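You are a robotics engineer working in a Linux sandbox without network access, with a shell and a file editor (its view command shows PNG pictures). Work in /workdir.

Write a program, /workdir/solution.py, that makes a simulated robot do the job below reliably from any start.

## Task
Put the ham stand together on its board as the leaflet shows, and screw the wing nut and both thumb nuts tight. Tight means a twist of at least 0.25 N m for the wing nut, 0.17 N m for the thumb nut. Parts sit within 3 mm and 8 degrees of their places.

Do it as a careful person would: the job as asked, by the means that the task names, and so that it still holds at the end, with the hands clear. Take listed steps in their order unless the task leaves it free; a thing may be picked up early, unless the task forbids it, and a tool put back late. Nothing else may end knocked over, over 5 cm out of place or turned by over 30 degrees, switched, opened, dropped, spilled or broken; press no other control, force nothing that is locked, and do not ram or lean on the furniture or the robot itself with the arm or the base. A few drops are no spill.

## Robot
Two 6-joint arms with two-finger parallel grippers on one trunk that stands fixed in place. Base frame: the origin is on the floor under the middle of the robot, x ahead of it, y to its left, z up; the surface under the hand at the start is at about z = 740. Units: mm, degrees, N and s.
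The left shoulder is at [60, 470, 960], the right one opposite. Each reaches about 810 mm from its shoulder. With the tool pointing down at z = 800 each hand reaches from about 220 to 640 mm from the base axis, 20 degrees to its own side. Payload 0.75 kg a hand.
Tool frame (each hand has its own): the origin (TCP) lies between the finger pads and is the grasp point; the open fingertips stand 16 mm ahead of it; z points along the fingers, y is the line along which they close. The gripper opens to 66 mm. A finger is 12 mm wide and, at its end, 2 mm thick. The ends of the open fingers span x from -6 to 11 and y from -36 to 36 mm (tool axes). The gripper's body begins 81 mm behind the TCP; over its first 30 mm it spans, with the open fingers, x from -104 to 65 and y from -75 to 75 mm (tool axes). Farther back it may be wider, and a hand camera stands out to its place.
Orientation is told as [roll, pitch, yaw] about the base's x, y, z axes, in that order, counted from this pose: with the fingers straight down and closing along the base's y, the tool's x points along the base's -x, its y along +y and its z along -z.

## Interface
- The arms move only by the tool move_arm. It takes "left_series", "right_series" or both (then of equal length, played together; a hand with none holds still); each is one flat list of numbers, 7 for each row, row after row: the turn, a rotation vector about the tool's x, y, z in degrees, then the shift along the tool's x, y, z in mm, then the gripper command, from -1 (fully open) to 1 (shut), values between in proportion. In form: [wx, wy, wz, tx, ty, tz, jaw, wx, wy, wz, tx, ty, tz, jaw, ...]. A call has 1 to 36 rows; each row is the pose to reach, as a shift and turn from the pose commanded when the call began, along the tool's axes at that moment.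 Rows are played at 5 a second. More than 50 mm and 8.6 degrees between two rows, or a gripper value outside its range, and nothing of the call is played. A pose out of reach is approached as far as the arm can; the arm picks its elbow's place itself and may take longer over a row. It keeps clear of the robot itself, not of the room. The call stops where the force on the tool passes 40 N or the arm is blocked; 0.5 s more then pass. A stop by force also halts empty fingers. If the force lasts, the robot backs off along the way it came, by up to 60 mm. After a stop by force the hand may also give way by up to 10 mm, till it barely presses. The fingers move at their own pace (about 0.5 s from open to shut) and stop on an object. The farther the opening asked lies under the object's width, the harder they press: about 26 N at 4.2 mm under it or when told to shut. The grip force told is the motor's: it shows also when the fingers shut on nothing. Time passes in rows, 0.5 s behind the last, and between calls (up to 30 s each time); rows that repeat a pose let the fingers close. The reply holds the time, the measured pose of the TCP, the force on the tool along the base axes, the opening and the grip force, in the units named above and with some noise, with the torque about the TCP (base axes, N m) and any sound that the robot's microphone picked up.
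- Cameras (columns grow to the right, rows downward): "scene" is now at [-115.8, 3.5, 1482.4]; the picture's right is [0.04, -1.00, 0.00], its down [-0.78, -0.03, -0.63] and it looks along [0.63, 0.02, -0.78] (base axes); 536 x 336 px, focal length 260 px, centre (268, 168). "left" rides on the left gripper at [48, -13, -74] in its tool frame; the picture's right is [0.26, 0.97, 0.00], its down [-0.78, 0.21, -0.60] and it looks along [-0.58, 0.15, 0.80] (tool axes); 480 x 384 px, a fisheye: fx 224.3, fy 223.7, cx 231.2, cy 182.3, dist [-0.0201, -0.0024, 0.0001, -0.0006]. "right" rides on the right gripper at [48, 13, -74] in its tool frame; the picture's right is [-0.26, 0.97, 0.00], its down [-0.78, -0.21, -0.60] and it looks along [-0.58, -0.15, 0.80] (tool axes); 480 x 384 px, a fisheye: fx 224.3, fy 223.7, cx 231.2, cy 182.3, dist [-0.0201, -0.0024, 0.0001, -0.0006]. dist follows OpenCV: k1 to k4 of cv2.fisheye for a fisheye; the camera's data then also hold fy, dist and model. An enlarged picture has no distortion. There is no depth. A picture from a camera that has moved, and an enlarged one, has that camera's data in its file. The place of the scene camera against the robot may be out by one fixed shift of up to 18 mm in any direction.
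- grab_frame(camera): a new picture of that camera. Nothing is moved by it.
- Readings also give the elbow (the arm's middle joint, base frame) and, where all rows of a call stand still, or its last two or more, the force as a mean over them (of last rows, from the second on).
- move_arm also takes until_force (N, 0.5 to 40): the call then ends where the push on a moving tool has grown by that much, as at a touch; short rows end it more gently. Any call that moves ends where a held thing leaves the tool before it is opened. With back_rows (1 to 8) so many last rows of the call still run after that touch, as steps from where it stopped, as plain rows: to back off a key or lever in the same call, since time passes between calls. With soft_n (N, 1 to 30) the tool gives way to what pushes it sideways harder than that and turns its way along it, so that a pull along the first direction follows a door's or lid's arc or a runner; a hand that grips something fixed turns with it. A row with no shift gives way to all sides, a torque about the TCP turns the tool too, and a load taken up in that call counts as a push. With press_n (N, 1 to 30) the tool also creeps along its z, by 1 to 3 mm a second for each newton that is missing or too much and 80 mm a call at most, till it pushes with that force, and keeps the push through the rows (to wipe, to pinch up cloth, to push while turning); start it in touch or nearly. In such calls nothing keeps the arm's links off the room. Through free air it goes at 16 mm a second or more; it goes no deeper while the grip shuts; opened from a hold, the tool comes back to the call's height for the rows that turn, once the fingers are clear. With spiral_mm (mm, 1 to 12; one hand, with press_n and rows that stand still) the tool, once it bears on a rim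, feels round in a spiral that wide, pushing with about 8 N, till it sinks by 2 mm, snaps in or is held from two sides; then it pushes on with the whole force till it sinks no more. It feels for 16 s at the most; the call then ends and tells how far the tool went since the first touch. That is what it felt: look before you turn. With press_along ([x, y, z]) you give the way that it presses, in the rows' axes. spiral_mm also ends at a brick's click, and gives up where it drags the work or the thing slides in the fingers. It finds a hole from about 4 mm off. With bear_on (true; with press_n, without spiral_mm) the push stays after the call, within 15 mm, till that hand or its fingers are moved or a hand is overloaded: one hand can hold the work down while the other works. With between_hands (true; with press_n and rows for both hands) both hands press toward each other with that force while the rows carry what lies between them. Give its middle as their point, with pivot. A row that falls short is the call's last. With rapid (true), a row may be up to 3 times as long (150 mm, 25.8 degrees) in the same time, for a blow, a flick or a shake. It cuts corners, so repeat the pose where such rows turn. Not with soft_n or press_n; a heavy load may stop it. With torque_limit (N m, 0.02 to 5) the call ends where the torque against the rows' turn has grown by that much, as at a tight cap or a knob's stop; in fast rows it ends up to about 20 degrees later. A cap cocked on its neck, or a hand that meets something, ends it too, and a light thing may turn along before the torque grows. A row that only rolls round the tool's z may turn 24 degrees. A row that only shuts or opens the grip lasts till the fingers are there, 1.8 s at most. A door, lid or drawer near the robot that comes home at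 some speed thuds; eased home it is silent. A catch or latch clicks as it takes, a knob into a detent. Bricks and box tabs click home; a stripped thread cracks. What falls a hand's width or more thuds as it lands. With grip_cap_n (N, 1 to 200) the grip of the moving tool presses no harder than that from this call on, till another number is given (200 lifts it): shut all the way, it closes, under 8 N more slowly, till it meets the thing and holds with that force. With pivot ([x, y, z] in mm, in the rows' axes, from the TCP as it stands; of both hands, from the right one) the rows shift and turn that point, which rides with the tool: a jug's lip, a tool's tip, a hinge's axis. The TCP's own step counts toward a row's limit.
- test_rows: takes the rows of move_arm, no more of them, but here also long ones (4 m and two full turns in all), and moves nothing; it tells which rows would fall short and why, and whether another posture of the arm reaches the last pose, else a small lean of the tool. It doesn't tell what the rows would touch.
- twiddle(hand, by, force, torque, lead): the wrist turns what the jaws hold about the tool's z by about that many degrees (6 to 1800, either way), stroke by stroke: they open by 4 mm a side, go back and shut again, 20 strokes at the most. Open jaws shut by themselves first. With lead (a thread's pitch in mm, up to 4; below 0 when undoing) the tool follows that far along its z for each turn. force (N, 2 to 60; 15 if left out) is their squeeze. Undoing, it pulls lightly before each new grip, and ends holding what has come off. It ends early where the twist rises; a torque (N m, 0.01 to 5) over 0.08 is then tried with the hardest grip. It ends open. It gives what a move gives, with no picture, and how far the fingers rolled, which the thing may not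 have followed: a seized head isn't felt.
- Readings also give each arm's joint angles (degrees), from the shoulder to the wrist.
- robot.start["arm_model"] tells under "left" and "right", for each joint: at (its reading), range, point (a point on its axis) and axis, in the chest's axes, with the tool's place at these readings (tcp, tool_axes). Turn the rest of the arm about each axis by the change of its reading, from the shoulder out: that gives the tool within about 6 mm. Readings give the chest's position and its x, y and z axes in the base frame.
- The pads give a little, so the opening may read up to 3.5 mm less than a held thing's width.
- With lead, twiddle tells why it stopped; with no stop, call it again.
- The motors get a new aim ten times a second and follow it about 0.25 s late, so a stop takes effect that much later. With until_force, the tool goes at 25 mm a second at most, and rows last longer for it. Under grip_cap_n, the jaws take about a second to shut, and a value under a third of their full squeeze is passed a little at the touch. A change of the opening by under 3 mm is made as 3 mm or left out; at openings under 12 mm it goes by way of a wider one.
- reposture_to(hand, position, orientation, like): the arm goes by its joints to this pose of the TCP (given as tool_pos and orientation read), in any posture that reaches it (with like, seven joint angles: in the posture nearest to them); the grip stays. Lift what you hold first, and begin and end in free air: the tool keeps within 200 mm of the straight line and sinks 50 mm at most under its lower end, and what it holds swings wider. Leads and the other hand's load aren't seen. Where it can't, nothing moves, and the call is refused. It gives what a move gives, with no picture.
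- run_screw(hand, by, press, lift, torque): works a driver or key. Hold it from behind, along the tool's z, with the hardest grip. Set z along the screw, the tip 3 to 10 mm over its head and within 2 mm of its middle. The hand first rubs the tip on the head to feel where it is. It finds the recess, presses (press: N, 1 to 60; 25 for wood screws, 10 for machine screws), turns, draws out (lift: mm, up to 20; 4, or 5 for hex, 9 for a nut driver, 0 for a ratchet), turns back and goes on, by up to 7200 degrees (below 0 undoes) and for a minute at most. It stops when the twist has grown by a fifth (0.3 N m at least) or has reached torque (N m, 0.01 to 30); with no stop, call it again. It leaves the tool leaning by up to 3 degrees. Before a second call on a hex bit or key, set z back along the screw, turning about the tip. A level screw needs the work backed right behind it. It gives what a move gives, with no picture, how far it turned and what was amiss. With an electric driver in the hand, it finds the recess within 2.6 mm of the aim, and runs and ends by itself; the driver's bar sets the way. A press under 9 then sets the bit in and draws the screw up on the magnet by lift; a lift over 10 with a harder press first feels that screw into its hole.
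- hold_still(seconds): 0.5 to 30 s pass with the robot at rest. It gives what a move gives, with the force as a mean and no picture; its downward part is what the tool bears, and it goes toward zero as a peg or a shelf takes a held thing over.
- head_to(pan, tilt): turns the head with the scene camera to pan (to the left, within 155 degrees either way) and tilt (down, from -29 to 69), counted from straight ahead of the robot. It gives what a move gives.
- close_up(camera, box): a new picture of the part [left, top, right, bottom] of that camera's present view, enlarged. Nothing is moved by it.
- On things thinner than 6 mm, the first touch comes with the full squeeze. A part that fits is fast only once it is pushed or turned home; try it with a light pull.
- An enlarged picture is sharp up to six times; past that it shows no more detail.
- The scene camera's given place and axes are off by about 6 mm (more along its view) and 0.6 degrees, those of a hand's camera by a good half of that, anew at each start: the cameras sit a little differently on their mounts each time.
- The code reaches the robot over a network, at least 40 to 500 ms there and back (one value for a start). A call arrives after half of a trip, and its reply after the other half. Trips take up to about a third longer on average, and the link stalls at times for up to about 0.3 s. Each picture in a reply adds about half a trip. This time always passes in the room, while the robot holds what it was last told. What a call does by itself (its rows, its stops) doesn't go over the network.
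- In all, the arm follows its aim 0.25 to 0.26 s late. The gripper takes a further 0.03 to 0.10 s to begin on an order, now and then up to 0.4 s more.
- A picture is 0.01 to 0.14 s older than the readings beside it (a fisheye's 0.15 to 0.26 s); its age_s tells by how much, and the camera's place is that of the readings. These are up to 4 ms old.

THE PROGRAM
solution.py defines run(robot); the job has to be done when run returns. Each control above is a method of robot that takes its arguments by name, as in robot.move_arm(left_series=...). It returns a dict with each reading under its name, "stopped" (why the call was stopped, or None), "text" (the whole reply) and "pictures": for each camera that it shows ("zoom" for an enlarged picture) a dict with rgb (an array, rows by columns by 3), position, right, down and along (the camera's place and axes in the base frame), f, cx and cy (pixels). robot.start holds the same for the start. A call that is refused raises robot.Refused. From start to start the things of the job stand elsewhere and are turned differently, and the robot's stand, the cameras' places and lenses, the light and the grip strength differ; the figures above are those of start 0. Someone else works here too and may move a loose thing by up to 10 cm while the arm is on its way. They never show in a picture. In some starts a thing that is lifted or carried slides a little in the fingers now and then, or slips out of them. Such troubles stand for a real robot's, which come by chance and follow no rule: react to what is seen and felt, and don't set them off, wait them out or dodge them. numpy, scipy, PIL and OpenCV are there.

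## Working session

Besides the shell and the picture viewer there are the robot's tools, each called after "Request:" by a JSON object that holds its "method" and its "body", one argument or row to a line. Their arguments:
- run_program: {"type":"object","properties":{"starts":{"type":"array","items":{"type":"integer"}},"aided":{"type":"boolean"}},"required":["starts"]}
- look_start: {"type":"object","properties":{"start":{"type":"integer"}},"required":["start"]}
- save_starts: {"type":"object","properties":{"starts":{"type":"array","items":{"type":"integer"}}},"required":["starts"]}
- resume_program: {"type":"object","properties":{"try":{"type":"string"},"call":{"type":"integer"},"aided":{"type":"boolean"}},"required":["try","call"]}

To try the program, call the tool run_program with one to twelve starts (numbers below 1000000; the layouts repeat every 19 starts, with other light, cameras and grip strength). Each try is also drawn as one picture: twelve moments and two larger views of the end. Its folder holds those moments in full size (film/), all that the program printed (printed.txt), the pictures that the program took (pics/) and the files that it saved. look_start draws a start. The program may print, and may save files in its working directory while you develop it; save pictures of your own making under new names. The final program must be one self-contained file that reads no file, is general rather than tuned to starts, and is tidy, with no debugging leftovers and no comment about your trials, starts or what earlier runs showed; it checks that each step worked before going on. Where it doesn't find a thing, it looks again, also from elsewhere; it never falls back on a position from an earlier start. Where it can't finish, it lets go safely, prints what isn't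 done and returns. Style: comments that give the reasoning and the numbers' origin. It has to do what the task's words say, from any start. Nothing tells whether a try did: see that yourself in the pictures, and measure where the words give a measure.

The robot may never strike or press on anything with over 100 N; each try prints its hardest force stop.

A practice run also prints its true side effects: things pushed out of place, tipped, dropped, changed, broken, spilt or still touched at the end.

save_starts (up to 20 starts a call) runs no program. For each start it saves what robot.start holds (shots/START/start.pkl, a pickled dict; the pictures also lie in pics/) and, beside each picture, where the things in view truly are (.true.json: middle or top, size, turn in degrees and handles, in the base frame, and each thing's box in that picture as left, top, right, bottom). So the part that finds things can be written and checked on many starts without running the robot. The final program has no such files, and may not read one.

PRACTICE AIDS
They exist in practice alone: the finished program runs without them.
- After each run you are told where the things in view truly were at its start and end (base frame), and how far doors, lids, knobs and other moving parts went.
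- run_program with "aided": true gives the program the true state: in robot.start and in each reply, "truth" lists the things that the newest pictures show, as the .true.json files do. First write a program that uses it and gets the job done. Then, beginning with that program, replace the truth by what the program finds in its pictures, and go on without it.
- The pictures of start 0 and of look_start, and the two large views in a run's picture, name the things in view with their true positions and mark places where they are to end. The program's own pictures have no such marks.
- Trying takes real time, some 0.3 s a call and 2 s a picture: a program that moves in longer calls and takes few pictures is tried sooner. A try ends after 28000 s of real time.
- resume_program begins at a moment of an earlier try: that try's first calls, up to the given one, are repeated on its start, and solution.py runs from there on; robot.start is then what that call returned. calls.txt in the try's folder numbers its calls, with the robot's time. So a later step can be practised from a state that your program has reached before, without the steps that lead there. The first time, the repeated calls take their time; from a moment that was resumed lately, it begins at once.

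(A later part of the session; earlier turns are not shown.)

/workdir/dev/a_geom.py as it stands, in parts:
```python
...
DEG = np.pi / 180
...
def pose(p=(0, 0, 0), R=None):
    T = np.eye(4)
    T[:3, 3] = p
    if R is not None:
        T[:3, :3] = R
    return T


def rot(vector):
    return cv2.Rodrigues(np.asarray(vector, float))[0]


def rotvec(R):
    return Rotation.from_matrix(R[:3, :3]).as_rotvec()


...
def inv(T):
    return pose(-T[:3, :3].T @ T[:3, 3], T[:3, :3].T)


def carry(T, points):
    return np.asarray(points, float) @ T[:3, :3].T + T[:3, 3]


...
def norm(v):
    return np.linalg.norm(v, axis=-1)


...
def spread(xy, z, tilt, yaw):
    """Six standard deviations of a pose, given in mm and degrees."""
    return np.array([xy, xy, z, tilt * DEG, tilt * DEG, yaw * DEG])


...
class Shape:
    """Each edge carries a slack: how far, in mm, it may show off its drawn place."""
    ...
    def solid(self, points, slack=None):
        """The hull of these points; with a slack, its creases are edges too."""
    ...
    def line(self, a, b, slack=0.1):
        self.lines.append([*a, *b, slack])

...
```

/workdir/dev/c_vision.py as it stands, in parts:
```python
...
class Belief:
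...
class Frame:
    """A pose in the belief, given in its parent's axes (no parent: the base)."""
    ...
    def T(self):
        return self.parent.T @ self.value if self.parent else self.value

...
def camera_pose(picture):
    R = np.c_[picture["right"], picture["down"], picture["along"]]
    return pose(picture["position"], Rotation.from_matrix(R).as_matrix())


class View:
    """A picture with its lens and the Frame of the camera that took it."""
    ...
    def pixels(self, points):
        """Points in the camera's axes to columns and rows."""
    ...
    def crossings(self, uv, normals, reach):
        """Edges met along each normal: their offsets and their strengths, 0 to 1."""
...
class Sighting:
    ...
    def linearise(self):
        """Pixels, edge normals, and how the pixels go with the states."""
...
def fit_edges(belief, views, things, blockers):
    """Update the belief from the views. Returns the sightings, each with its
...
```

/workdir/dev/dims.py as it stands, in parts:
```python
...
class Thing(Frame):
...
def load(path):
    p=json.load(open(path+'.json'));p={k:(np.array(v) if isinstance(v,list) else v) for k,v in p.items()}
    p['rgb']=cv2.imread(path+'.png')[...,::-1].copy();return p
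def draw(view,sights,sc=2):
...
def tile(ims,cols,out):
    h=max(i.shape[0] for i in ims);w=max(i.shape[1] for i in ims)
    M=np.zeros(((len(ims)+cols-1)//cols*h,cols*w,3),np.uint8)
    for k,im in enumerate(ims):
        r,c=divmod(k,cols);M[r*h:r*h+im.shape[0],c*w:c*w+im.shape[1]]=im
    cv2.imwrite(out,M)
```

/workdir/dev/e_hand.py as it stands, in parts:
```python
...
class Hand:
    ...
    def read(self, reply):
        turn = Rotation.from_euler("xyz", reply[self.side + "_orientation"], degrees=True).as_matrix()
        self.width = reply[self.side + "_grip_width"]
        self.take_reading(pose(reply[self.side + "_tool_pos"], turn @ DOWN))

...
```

View /tmp/m.png

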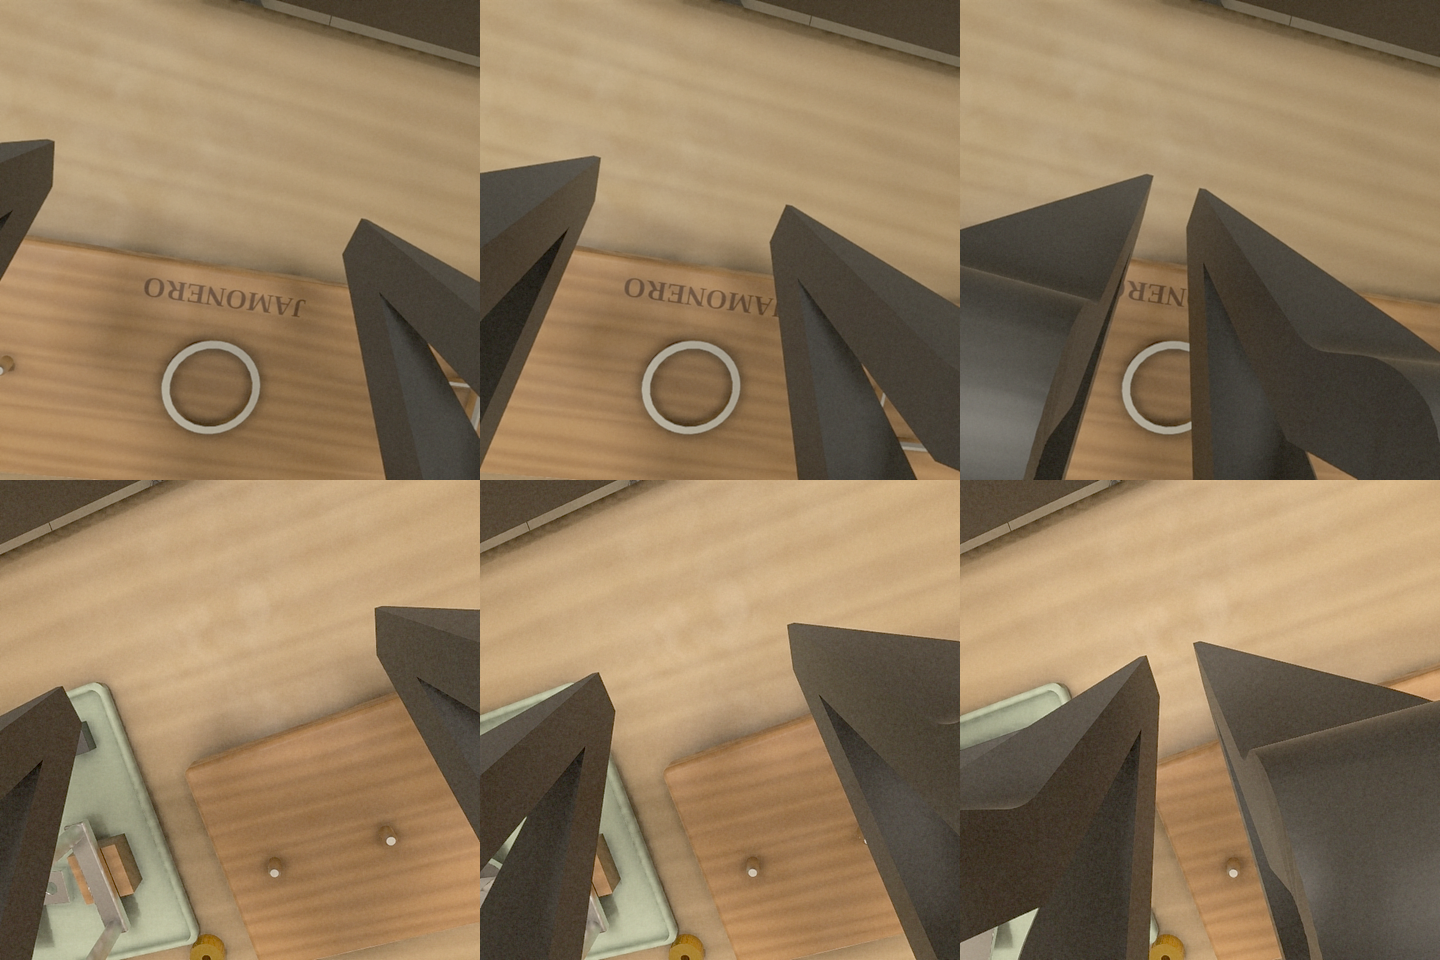

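```bash
cd /workdir; export OMP_NUM_THREADS=1 OPENBLAS_NUM_THREADS=1; cat > dev/t11.py <<'E'
# finger model: shape from zooms + mean offset from many start pictures
exec(open('dev/dims.py').read())
import glob
from scipy.optimize import least_squares
R0=np.diag([-1.,1,-1])
def tool(r,side): return pose(r[side+'_tool_pos'],Rotation.from_euler('xyz',r[side+'_orientation'],degrees=True).as_matrix()@R0)
keys='xp xm sp sm si t so gap z spo'.split()
P0=np.array([5.1,-5.1,.21,-.21,.03,1.3,.48,0,16,.21]);L=24
def corners(P,w,k):
    xp,xm,sp,sm,si,t,so,gap,z,spo=P;y=w/2+gap
    c={}
    for d in (0,L):
        c['pi',d]=(xp+sp*d,k*(y+si*d),z-d);c['mi',d]=(xm+sm*d,k*(y+si*d),z-d)
        c['po',d]=(xp+spo*d,k*(y+t+so*d),z-d);c['mo',d]=(xm+sm*d,k*(y+t+so*d),z-d)
    return c
def lines(P,w):
    out=[]
    for k in(-1,1):
        c=corners(P,w,k)
        out+=[(c['pi',0],c['mi',0]),(c['pi',0],c['po',0])]+[(c[n,0],c[n,L]) for n in('pi','mi','po')]
    return np.array(out)
def fingers(P,w):
    s=Shape()
    for k in(-1,1): s.solid(list(corners(P,w,k).values()))
    for a,b in lines(P,w): s.line(a,b,.15)
    return s
items=[]
log,am=pickle.load(open('runs/007_start1/log.pkl','rb'))
for g in (log[1:4],log[4:7]):
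    side=g[0]['side'];items.append(dict(side=side,M0=inv(tool(g[0]['r'],side))@camera_pose(g[0]['pics'][-1]),pics=[(e['r'][side+'_grip_width'],e['pics'][-1]) for e in g]))
for n in range(19):
    r=pickle.load(open(f'shots/{n}/start.pkl','rb'))
    _,_,l,rr,rd=pickle.load(open(glob.glob(f'runs/01[01]_start{n+19}/log.pkl')[0],'rb'))
    for side,q in(('left',l),('right',rr)):
        M0=inv(tool(r,side))@camera_pose(r['pictures'][side])
        items.append(dict(side=side,M0=M0,pics=[(r[side+'_grip_width'],r['pictures'][side])]))
        items.append(dict(side=side,M0=inv(tool(rd,side))@camera_pose(q['pictures'][side]),pics=[(rd[side+'_grip_width'],q['pictures'][side])]))
print('nominal mounts',np.std([i['M0'][:3,3]*(1,1 if i['side']=='left' else -1,1) for i in items],0),items[0]['M0'][:3,3])
P=P0.copy()
for rnd in range(5):
    H=np.diag(1/np.array([3,3,.2,.2,.1,1,.2,1,3,.2])**2);g=H@(P0-P);ims=[];offs=[];sup=[]
    for it in items:
        b=Belief();cam=Frame(b,it['M0'],spread(2.5,2.5,.35,.35));rows=[];res=[];keep=[]
        for w,p in it['pics'][::-1]:
            th=Thing(b,fingers(P,w),np.eye(4),np.zeros(6));v=View(p,cam);S=fit_edges(b,[v],[th],[th]);keep.append((w,v,S[0]))
        for w,v,s in keep:
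            s.linearise();ims.append((v,s));sup.append(s.support)
            off,st=v.crossings(s.uv,s.normals,6);m=st*np.exp(-.5*(off/(3 if rnd<2 else 1.5))**2);k=m.argmax(1);i=np.arange(len(k));ok=m[i,k]>.25
            Ls=lines(P,w);a,d=Ls[:,0],Ls[:,1]-Ls[:,0];t=((s.points[:,None]-a)*d).sum(2)/(d*d).sum(1);j=norm(a+np.clip(t,0,1)[...,None]*d-s.points[:,None]).argmin(1);t=t[i,j]
            def px(P,dm):
                Ls=lines(P,w);return (v.pixels(carry(inv(cam.T@pose(dm[:3],rot(dm[3:]))),Ls[j,0]+t[:,None]*(Ls[j,1]-Ls[j,0])))*s.normals).sum(1)
            z=np.zeros(6);p0=px(P,z);J=np.array([(px(P+1e-4*e,z)-p0)/1e-4 for e in np.eye(len(P))]+[(px(P,1e-5*e)-p0)/1e-5 for e in np.eye(6)]).T
            rows.append(J[ok]/.7);res.append(off[i,k][ok]/.7)
        J=np.vstack(rows);r=np.concatenate(res);D=inv(it['M0'])@cam.T;e=np.r_[D[:3,3],rotvec(D)]
        if min(sup[-len(keep):])<.55: continue
        offs.append(np.r_[cam.T[:3,3]-it['M0'][:3,3],e[3:]/DEG])
        A=J.T@J;y=J.T@r;W=1/spread(2.5,2.5,.35,.35)**2;n=len(P);A[n:,n:]+=np.diag(W);y[n:]-=W*e
        K=A[:n,n:]@np.linalg.inv(A[n:,n:]);H+=A[:n,:n]-K@A[n:,:n];g+=y[:n]-K@y[n:]
    P=P+np.linalg.solve(H,g);print(dict(zip(keys,P.round(3).tolist())),np.sqrt(np.diag(np.linalg.inv(H))),len(offs),np.mean(sup).round(2),np.mean(offs,0),np.std(offs,0),flush=True)
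tile([draw(v,[s],1) for v,s in ims[:6]],3,'/tmp/m.png')
E
python3 dev/t11.py
```

```text
nominal mounts [0.51 0.22 0.33] [ 47.42 -13.28 -74.35]
{'xp': 9.071, 'xm': -1.525, 'sp': 0.2, 'sm': -0.28, 'si': 0.06, 't': 0.147, 'so': 0.528, 'gap': 0.025, 'z': 15.665, 'spo': 0.171} [0.29 0.29 0.   0.   0.   0.05 0.01 0.02 0.29 0.  ] 78 0.75 [-3.18 -0.07  0.49 -0.18 -0.01  0.01] [2.44 2.34 3.39 0.15 0.18 0.23]
{'xp': 9.419, 'xm': -1.389, 'sp': 0.18, 'sm': -0.31, 'si': 0.074, 't': -0.85, 'so': 0.564, 'gap': 0.031, 'z': 15.799, 'spo': 0.157} [0.29 0.29 0.   0.   0.   0.06 0.01 0.02 0.29 0.  ] 78 0.86 [ 0.07 -0.12  0.01 -0.03 -0.    0.  ] [2.43 2.23 3.36 0.08 0.09 0.22]
{'xp': 7.79, 'xm': 1.691, 'sp': 0.174, 'sm': -0.304, 'si': 0.068, 't': -5.106, 'so': 0.487, 'gap': -0.597, 'z': 24.665, 'spo': 0.184} [0.4  0.57 0.   0.01 0.   0.64 0.01 0.12 1.52 0.  ] 77 0.82 [-0.12 -0.19  0.53 -0.    0.   -0.02] [2.31 2.13 2.73 0.08 0.13 0.26]
{'xp': 8.018, 'xm': -3.186, 'sp': 0.22, 'sm': -0.008, 'si': 0.031, 't': -4.639, 'so': 0.399, 'gap': -1.203, 'z': 21.631, 'spo': 0.214} [0.78 2.52 0.01 0.11 0.01 0.14 0.02 0.55 1.68 0.01] 45 0.55 [ 0.18 -0.87  1.09  0.05 -0.03  0.03] [1.95 2.9  1.88 0.12 0.14 0.22]
{'xp': 8.283, 'xm': -3.214, 'sp': 0.245, 'sm': 0.01, 'si': 0.05, 't': -3.925, 'so': 0.325, 'gap': -1.53, 'z': 21.647, 'spo': 0.236} [0.72 2.5  0.   0.11 0.01 0.12 0.02 0.52 1.59 0.01] 60 0.58 [-0.74 -0.34  0.51  0.05  0.   -0.02] [2.01 3.11 1.74 0.15 0.12 0.2 ]
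```

View /tmp/m.png

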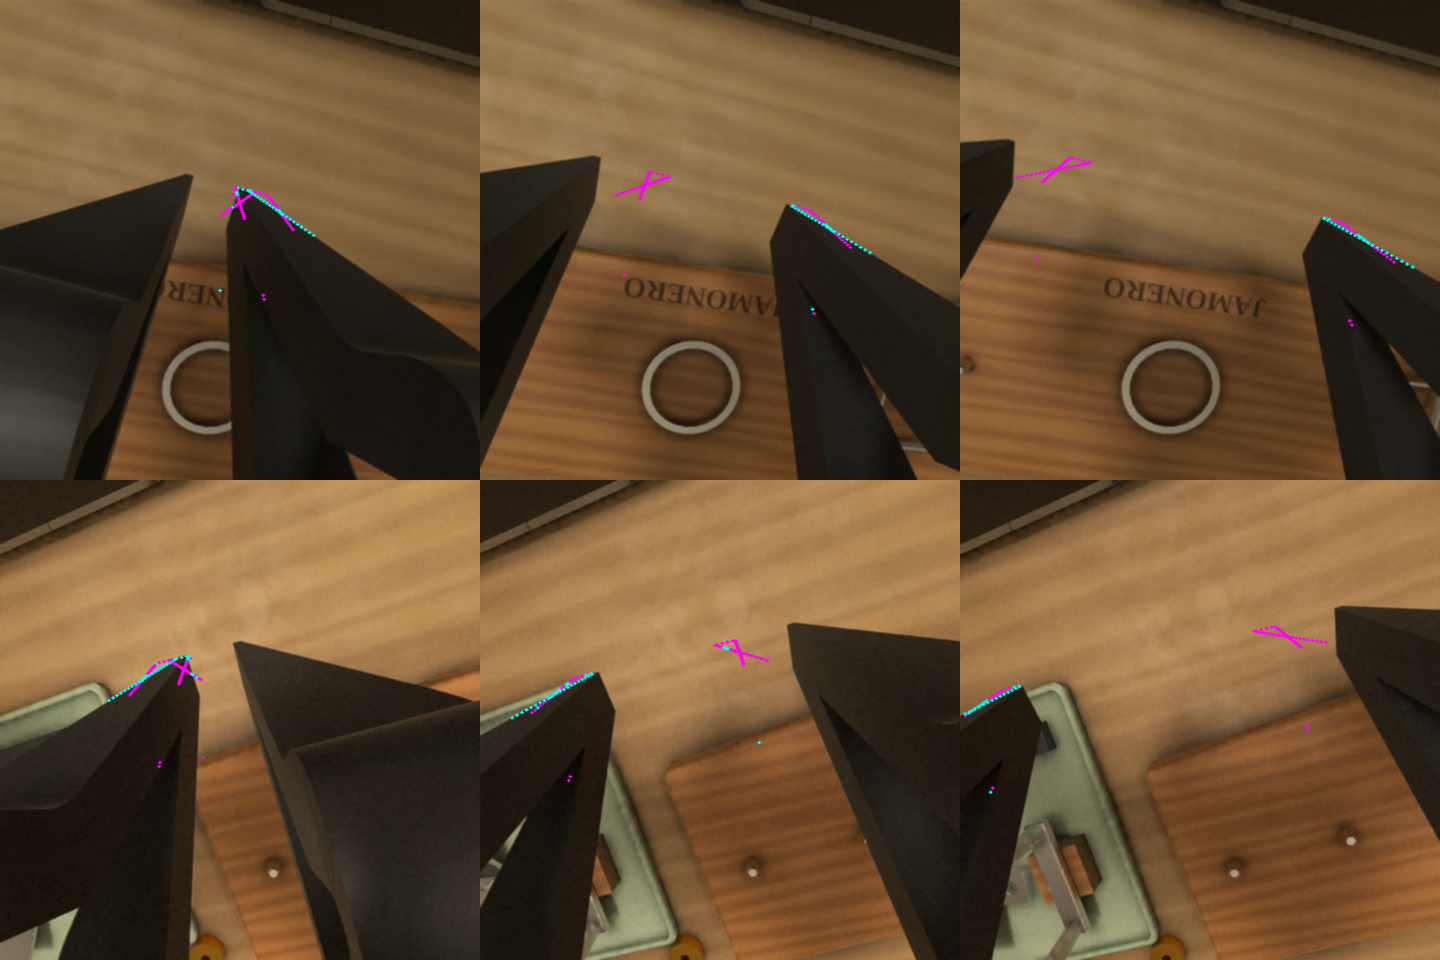

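```bash
cd /workdir; export OMP_NUM_THREADS=1 OPENBLAS_NUM_THREADS=1; sed -i 's/^P0=np.array.*;L=24/P0=np.array([9,-1.5,.19,-.29,.06,1.3,.48,0,16,.19]);L=24/; s/\[3,3,.2,.2,.1,1,.2,1,3,.2\]/[3,3,.2,.2,.1,.01,.2,1,3,.2]/; s/for rnd in range(5)/for rnd in range(4)/' dev/t11.py; sed -i 's/^tile.*/tile([draw(v,[s],3)[330:1000,300:1000] for v,s in ims[0:6:3]]+[draw(v,[s],3)[330:1000,150:1250][:, ::1][:,:700] for v,s in ims[1:6:3]],2,"\/tmp\/m.png")/' dev/t11.py; python3 dev/t11.py
```

```text
nominal mounts [0.51 0.22 0.33] [ 47.42 -13.28 -74.35]
{'xp': 9.115, 'xm': -1.386, 'sp': 0.197, 'sm': -0.325, 'si': 0.081, 't': 1.255, 'so': 0.483, 'gap': -0.032, 'z': 15.397, 'spo': 0.17} [0.29 0.29 0.   0.   0.   0.01 0.01 0.02 0.29 0.  ] 78 0.82 [ 0.05 -0.09  0.68  0.03  0.   -0.  ] [2.43 2.32 3.4  0.08 0.12 0.19]
{'xp': 9.105, 'xm': -1.386, 'sp': 0.199, 'sm': -0.326, 'si': 0.082, 't': 1.25, 'so': 0.473, 'gap': -0.018, 'z': 15.431, 'spo': 0.172} [0.29 0.29 0.   0.   0.   0.01 0.01 0.02 0.29 0.  ] 78 0.86 [ 0.05 -0.13 -0.05  0.04  0.    0.  ] [2.45 2.19 3.36 0.08 0.09 0.19]
{'xp': 9.002, 'xm': -1.334, 'sp': 0.19, 'sm': -0.336, 'si': 0.086, 't': 1.268, 'so': 0.467, 'gap': -0.055, 'z': 15.439, 'spo': 0.178} [0.29 0.29 0.   0.   0.   0.01 0.01 0.02 0.29 0.  ] 78 0.85 [ 0.07 -0.13 -0.09  0.04  0.    0.  ] [2.45 2.19 3.37 0.08 0.09 0.19]
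{'xp': 9.011, 'xm': -1.3, 'sp': 0.189, 'sm': -0.342, 'si': 0.09, 't': 1.273, 'so': 0.467, 'gap': -0.07, 'z': 15.406, 'spo': 0.179} [0.29 0.29 0.   0.   0.   0.01 0.01 0.02 0.29 0.  ] 78 0.86 [-0.06 -0.13 -0.07  0.05  0.   -0.01] [2.44 2.19 3.37 0.08 0.09 0.2 ]
```

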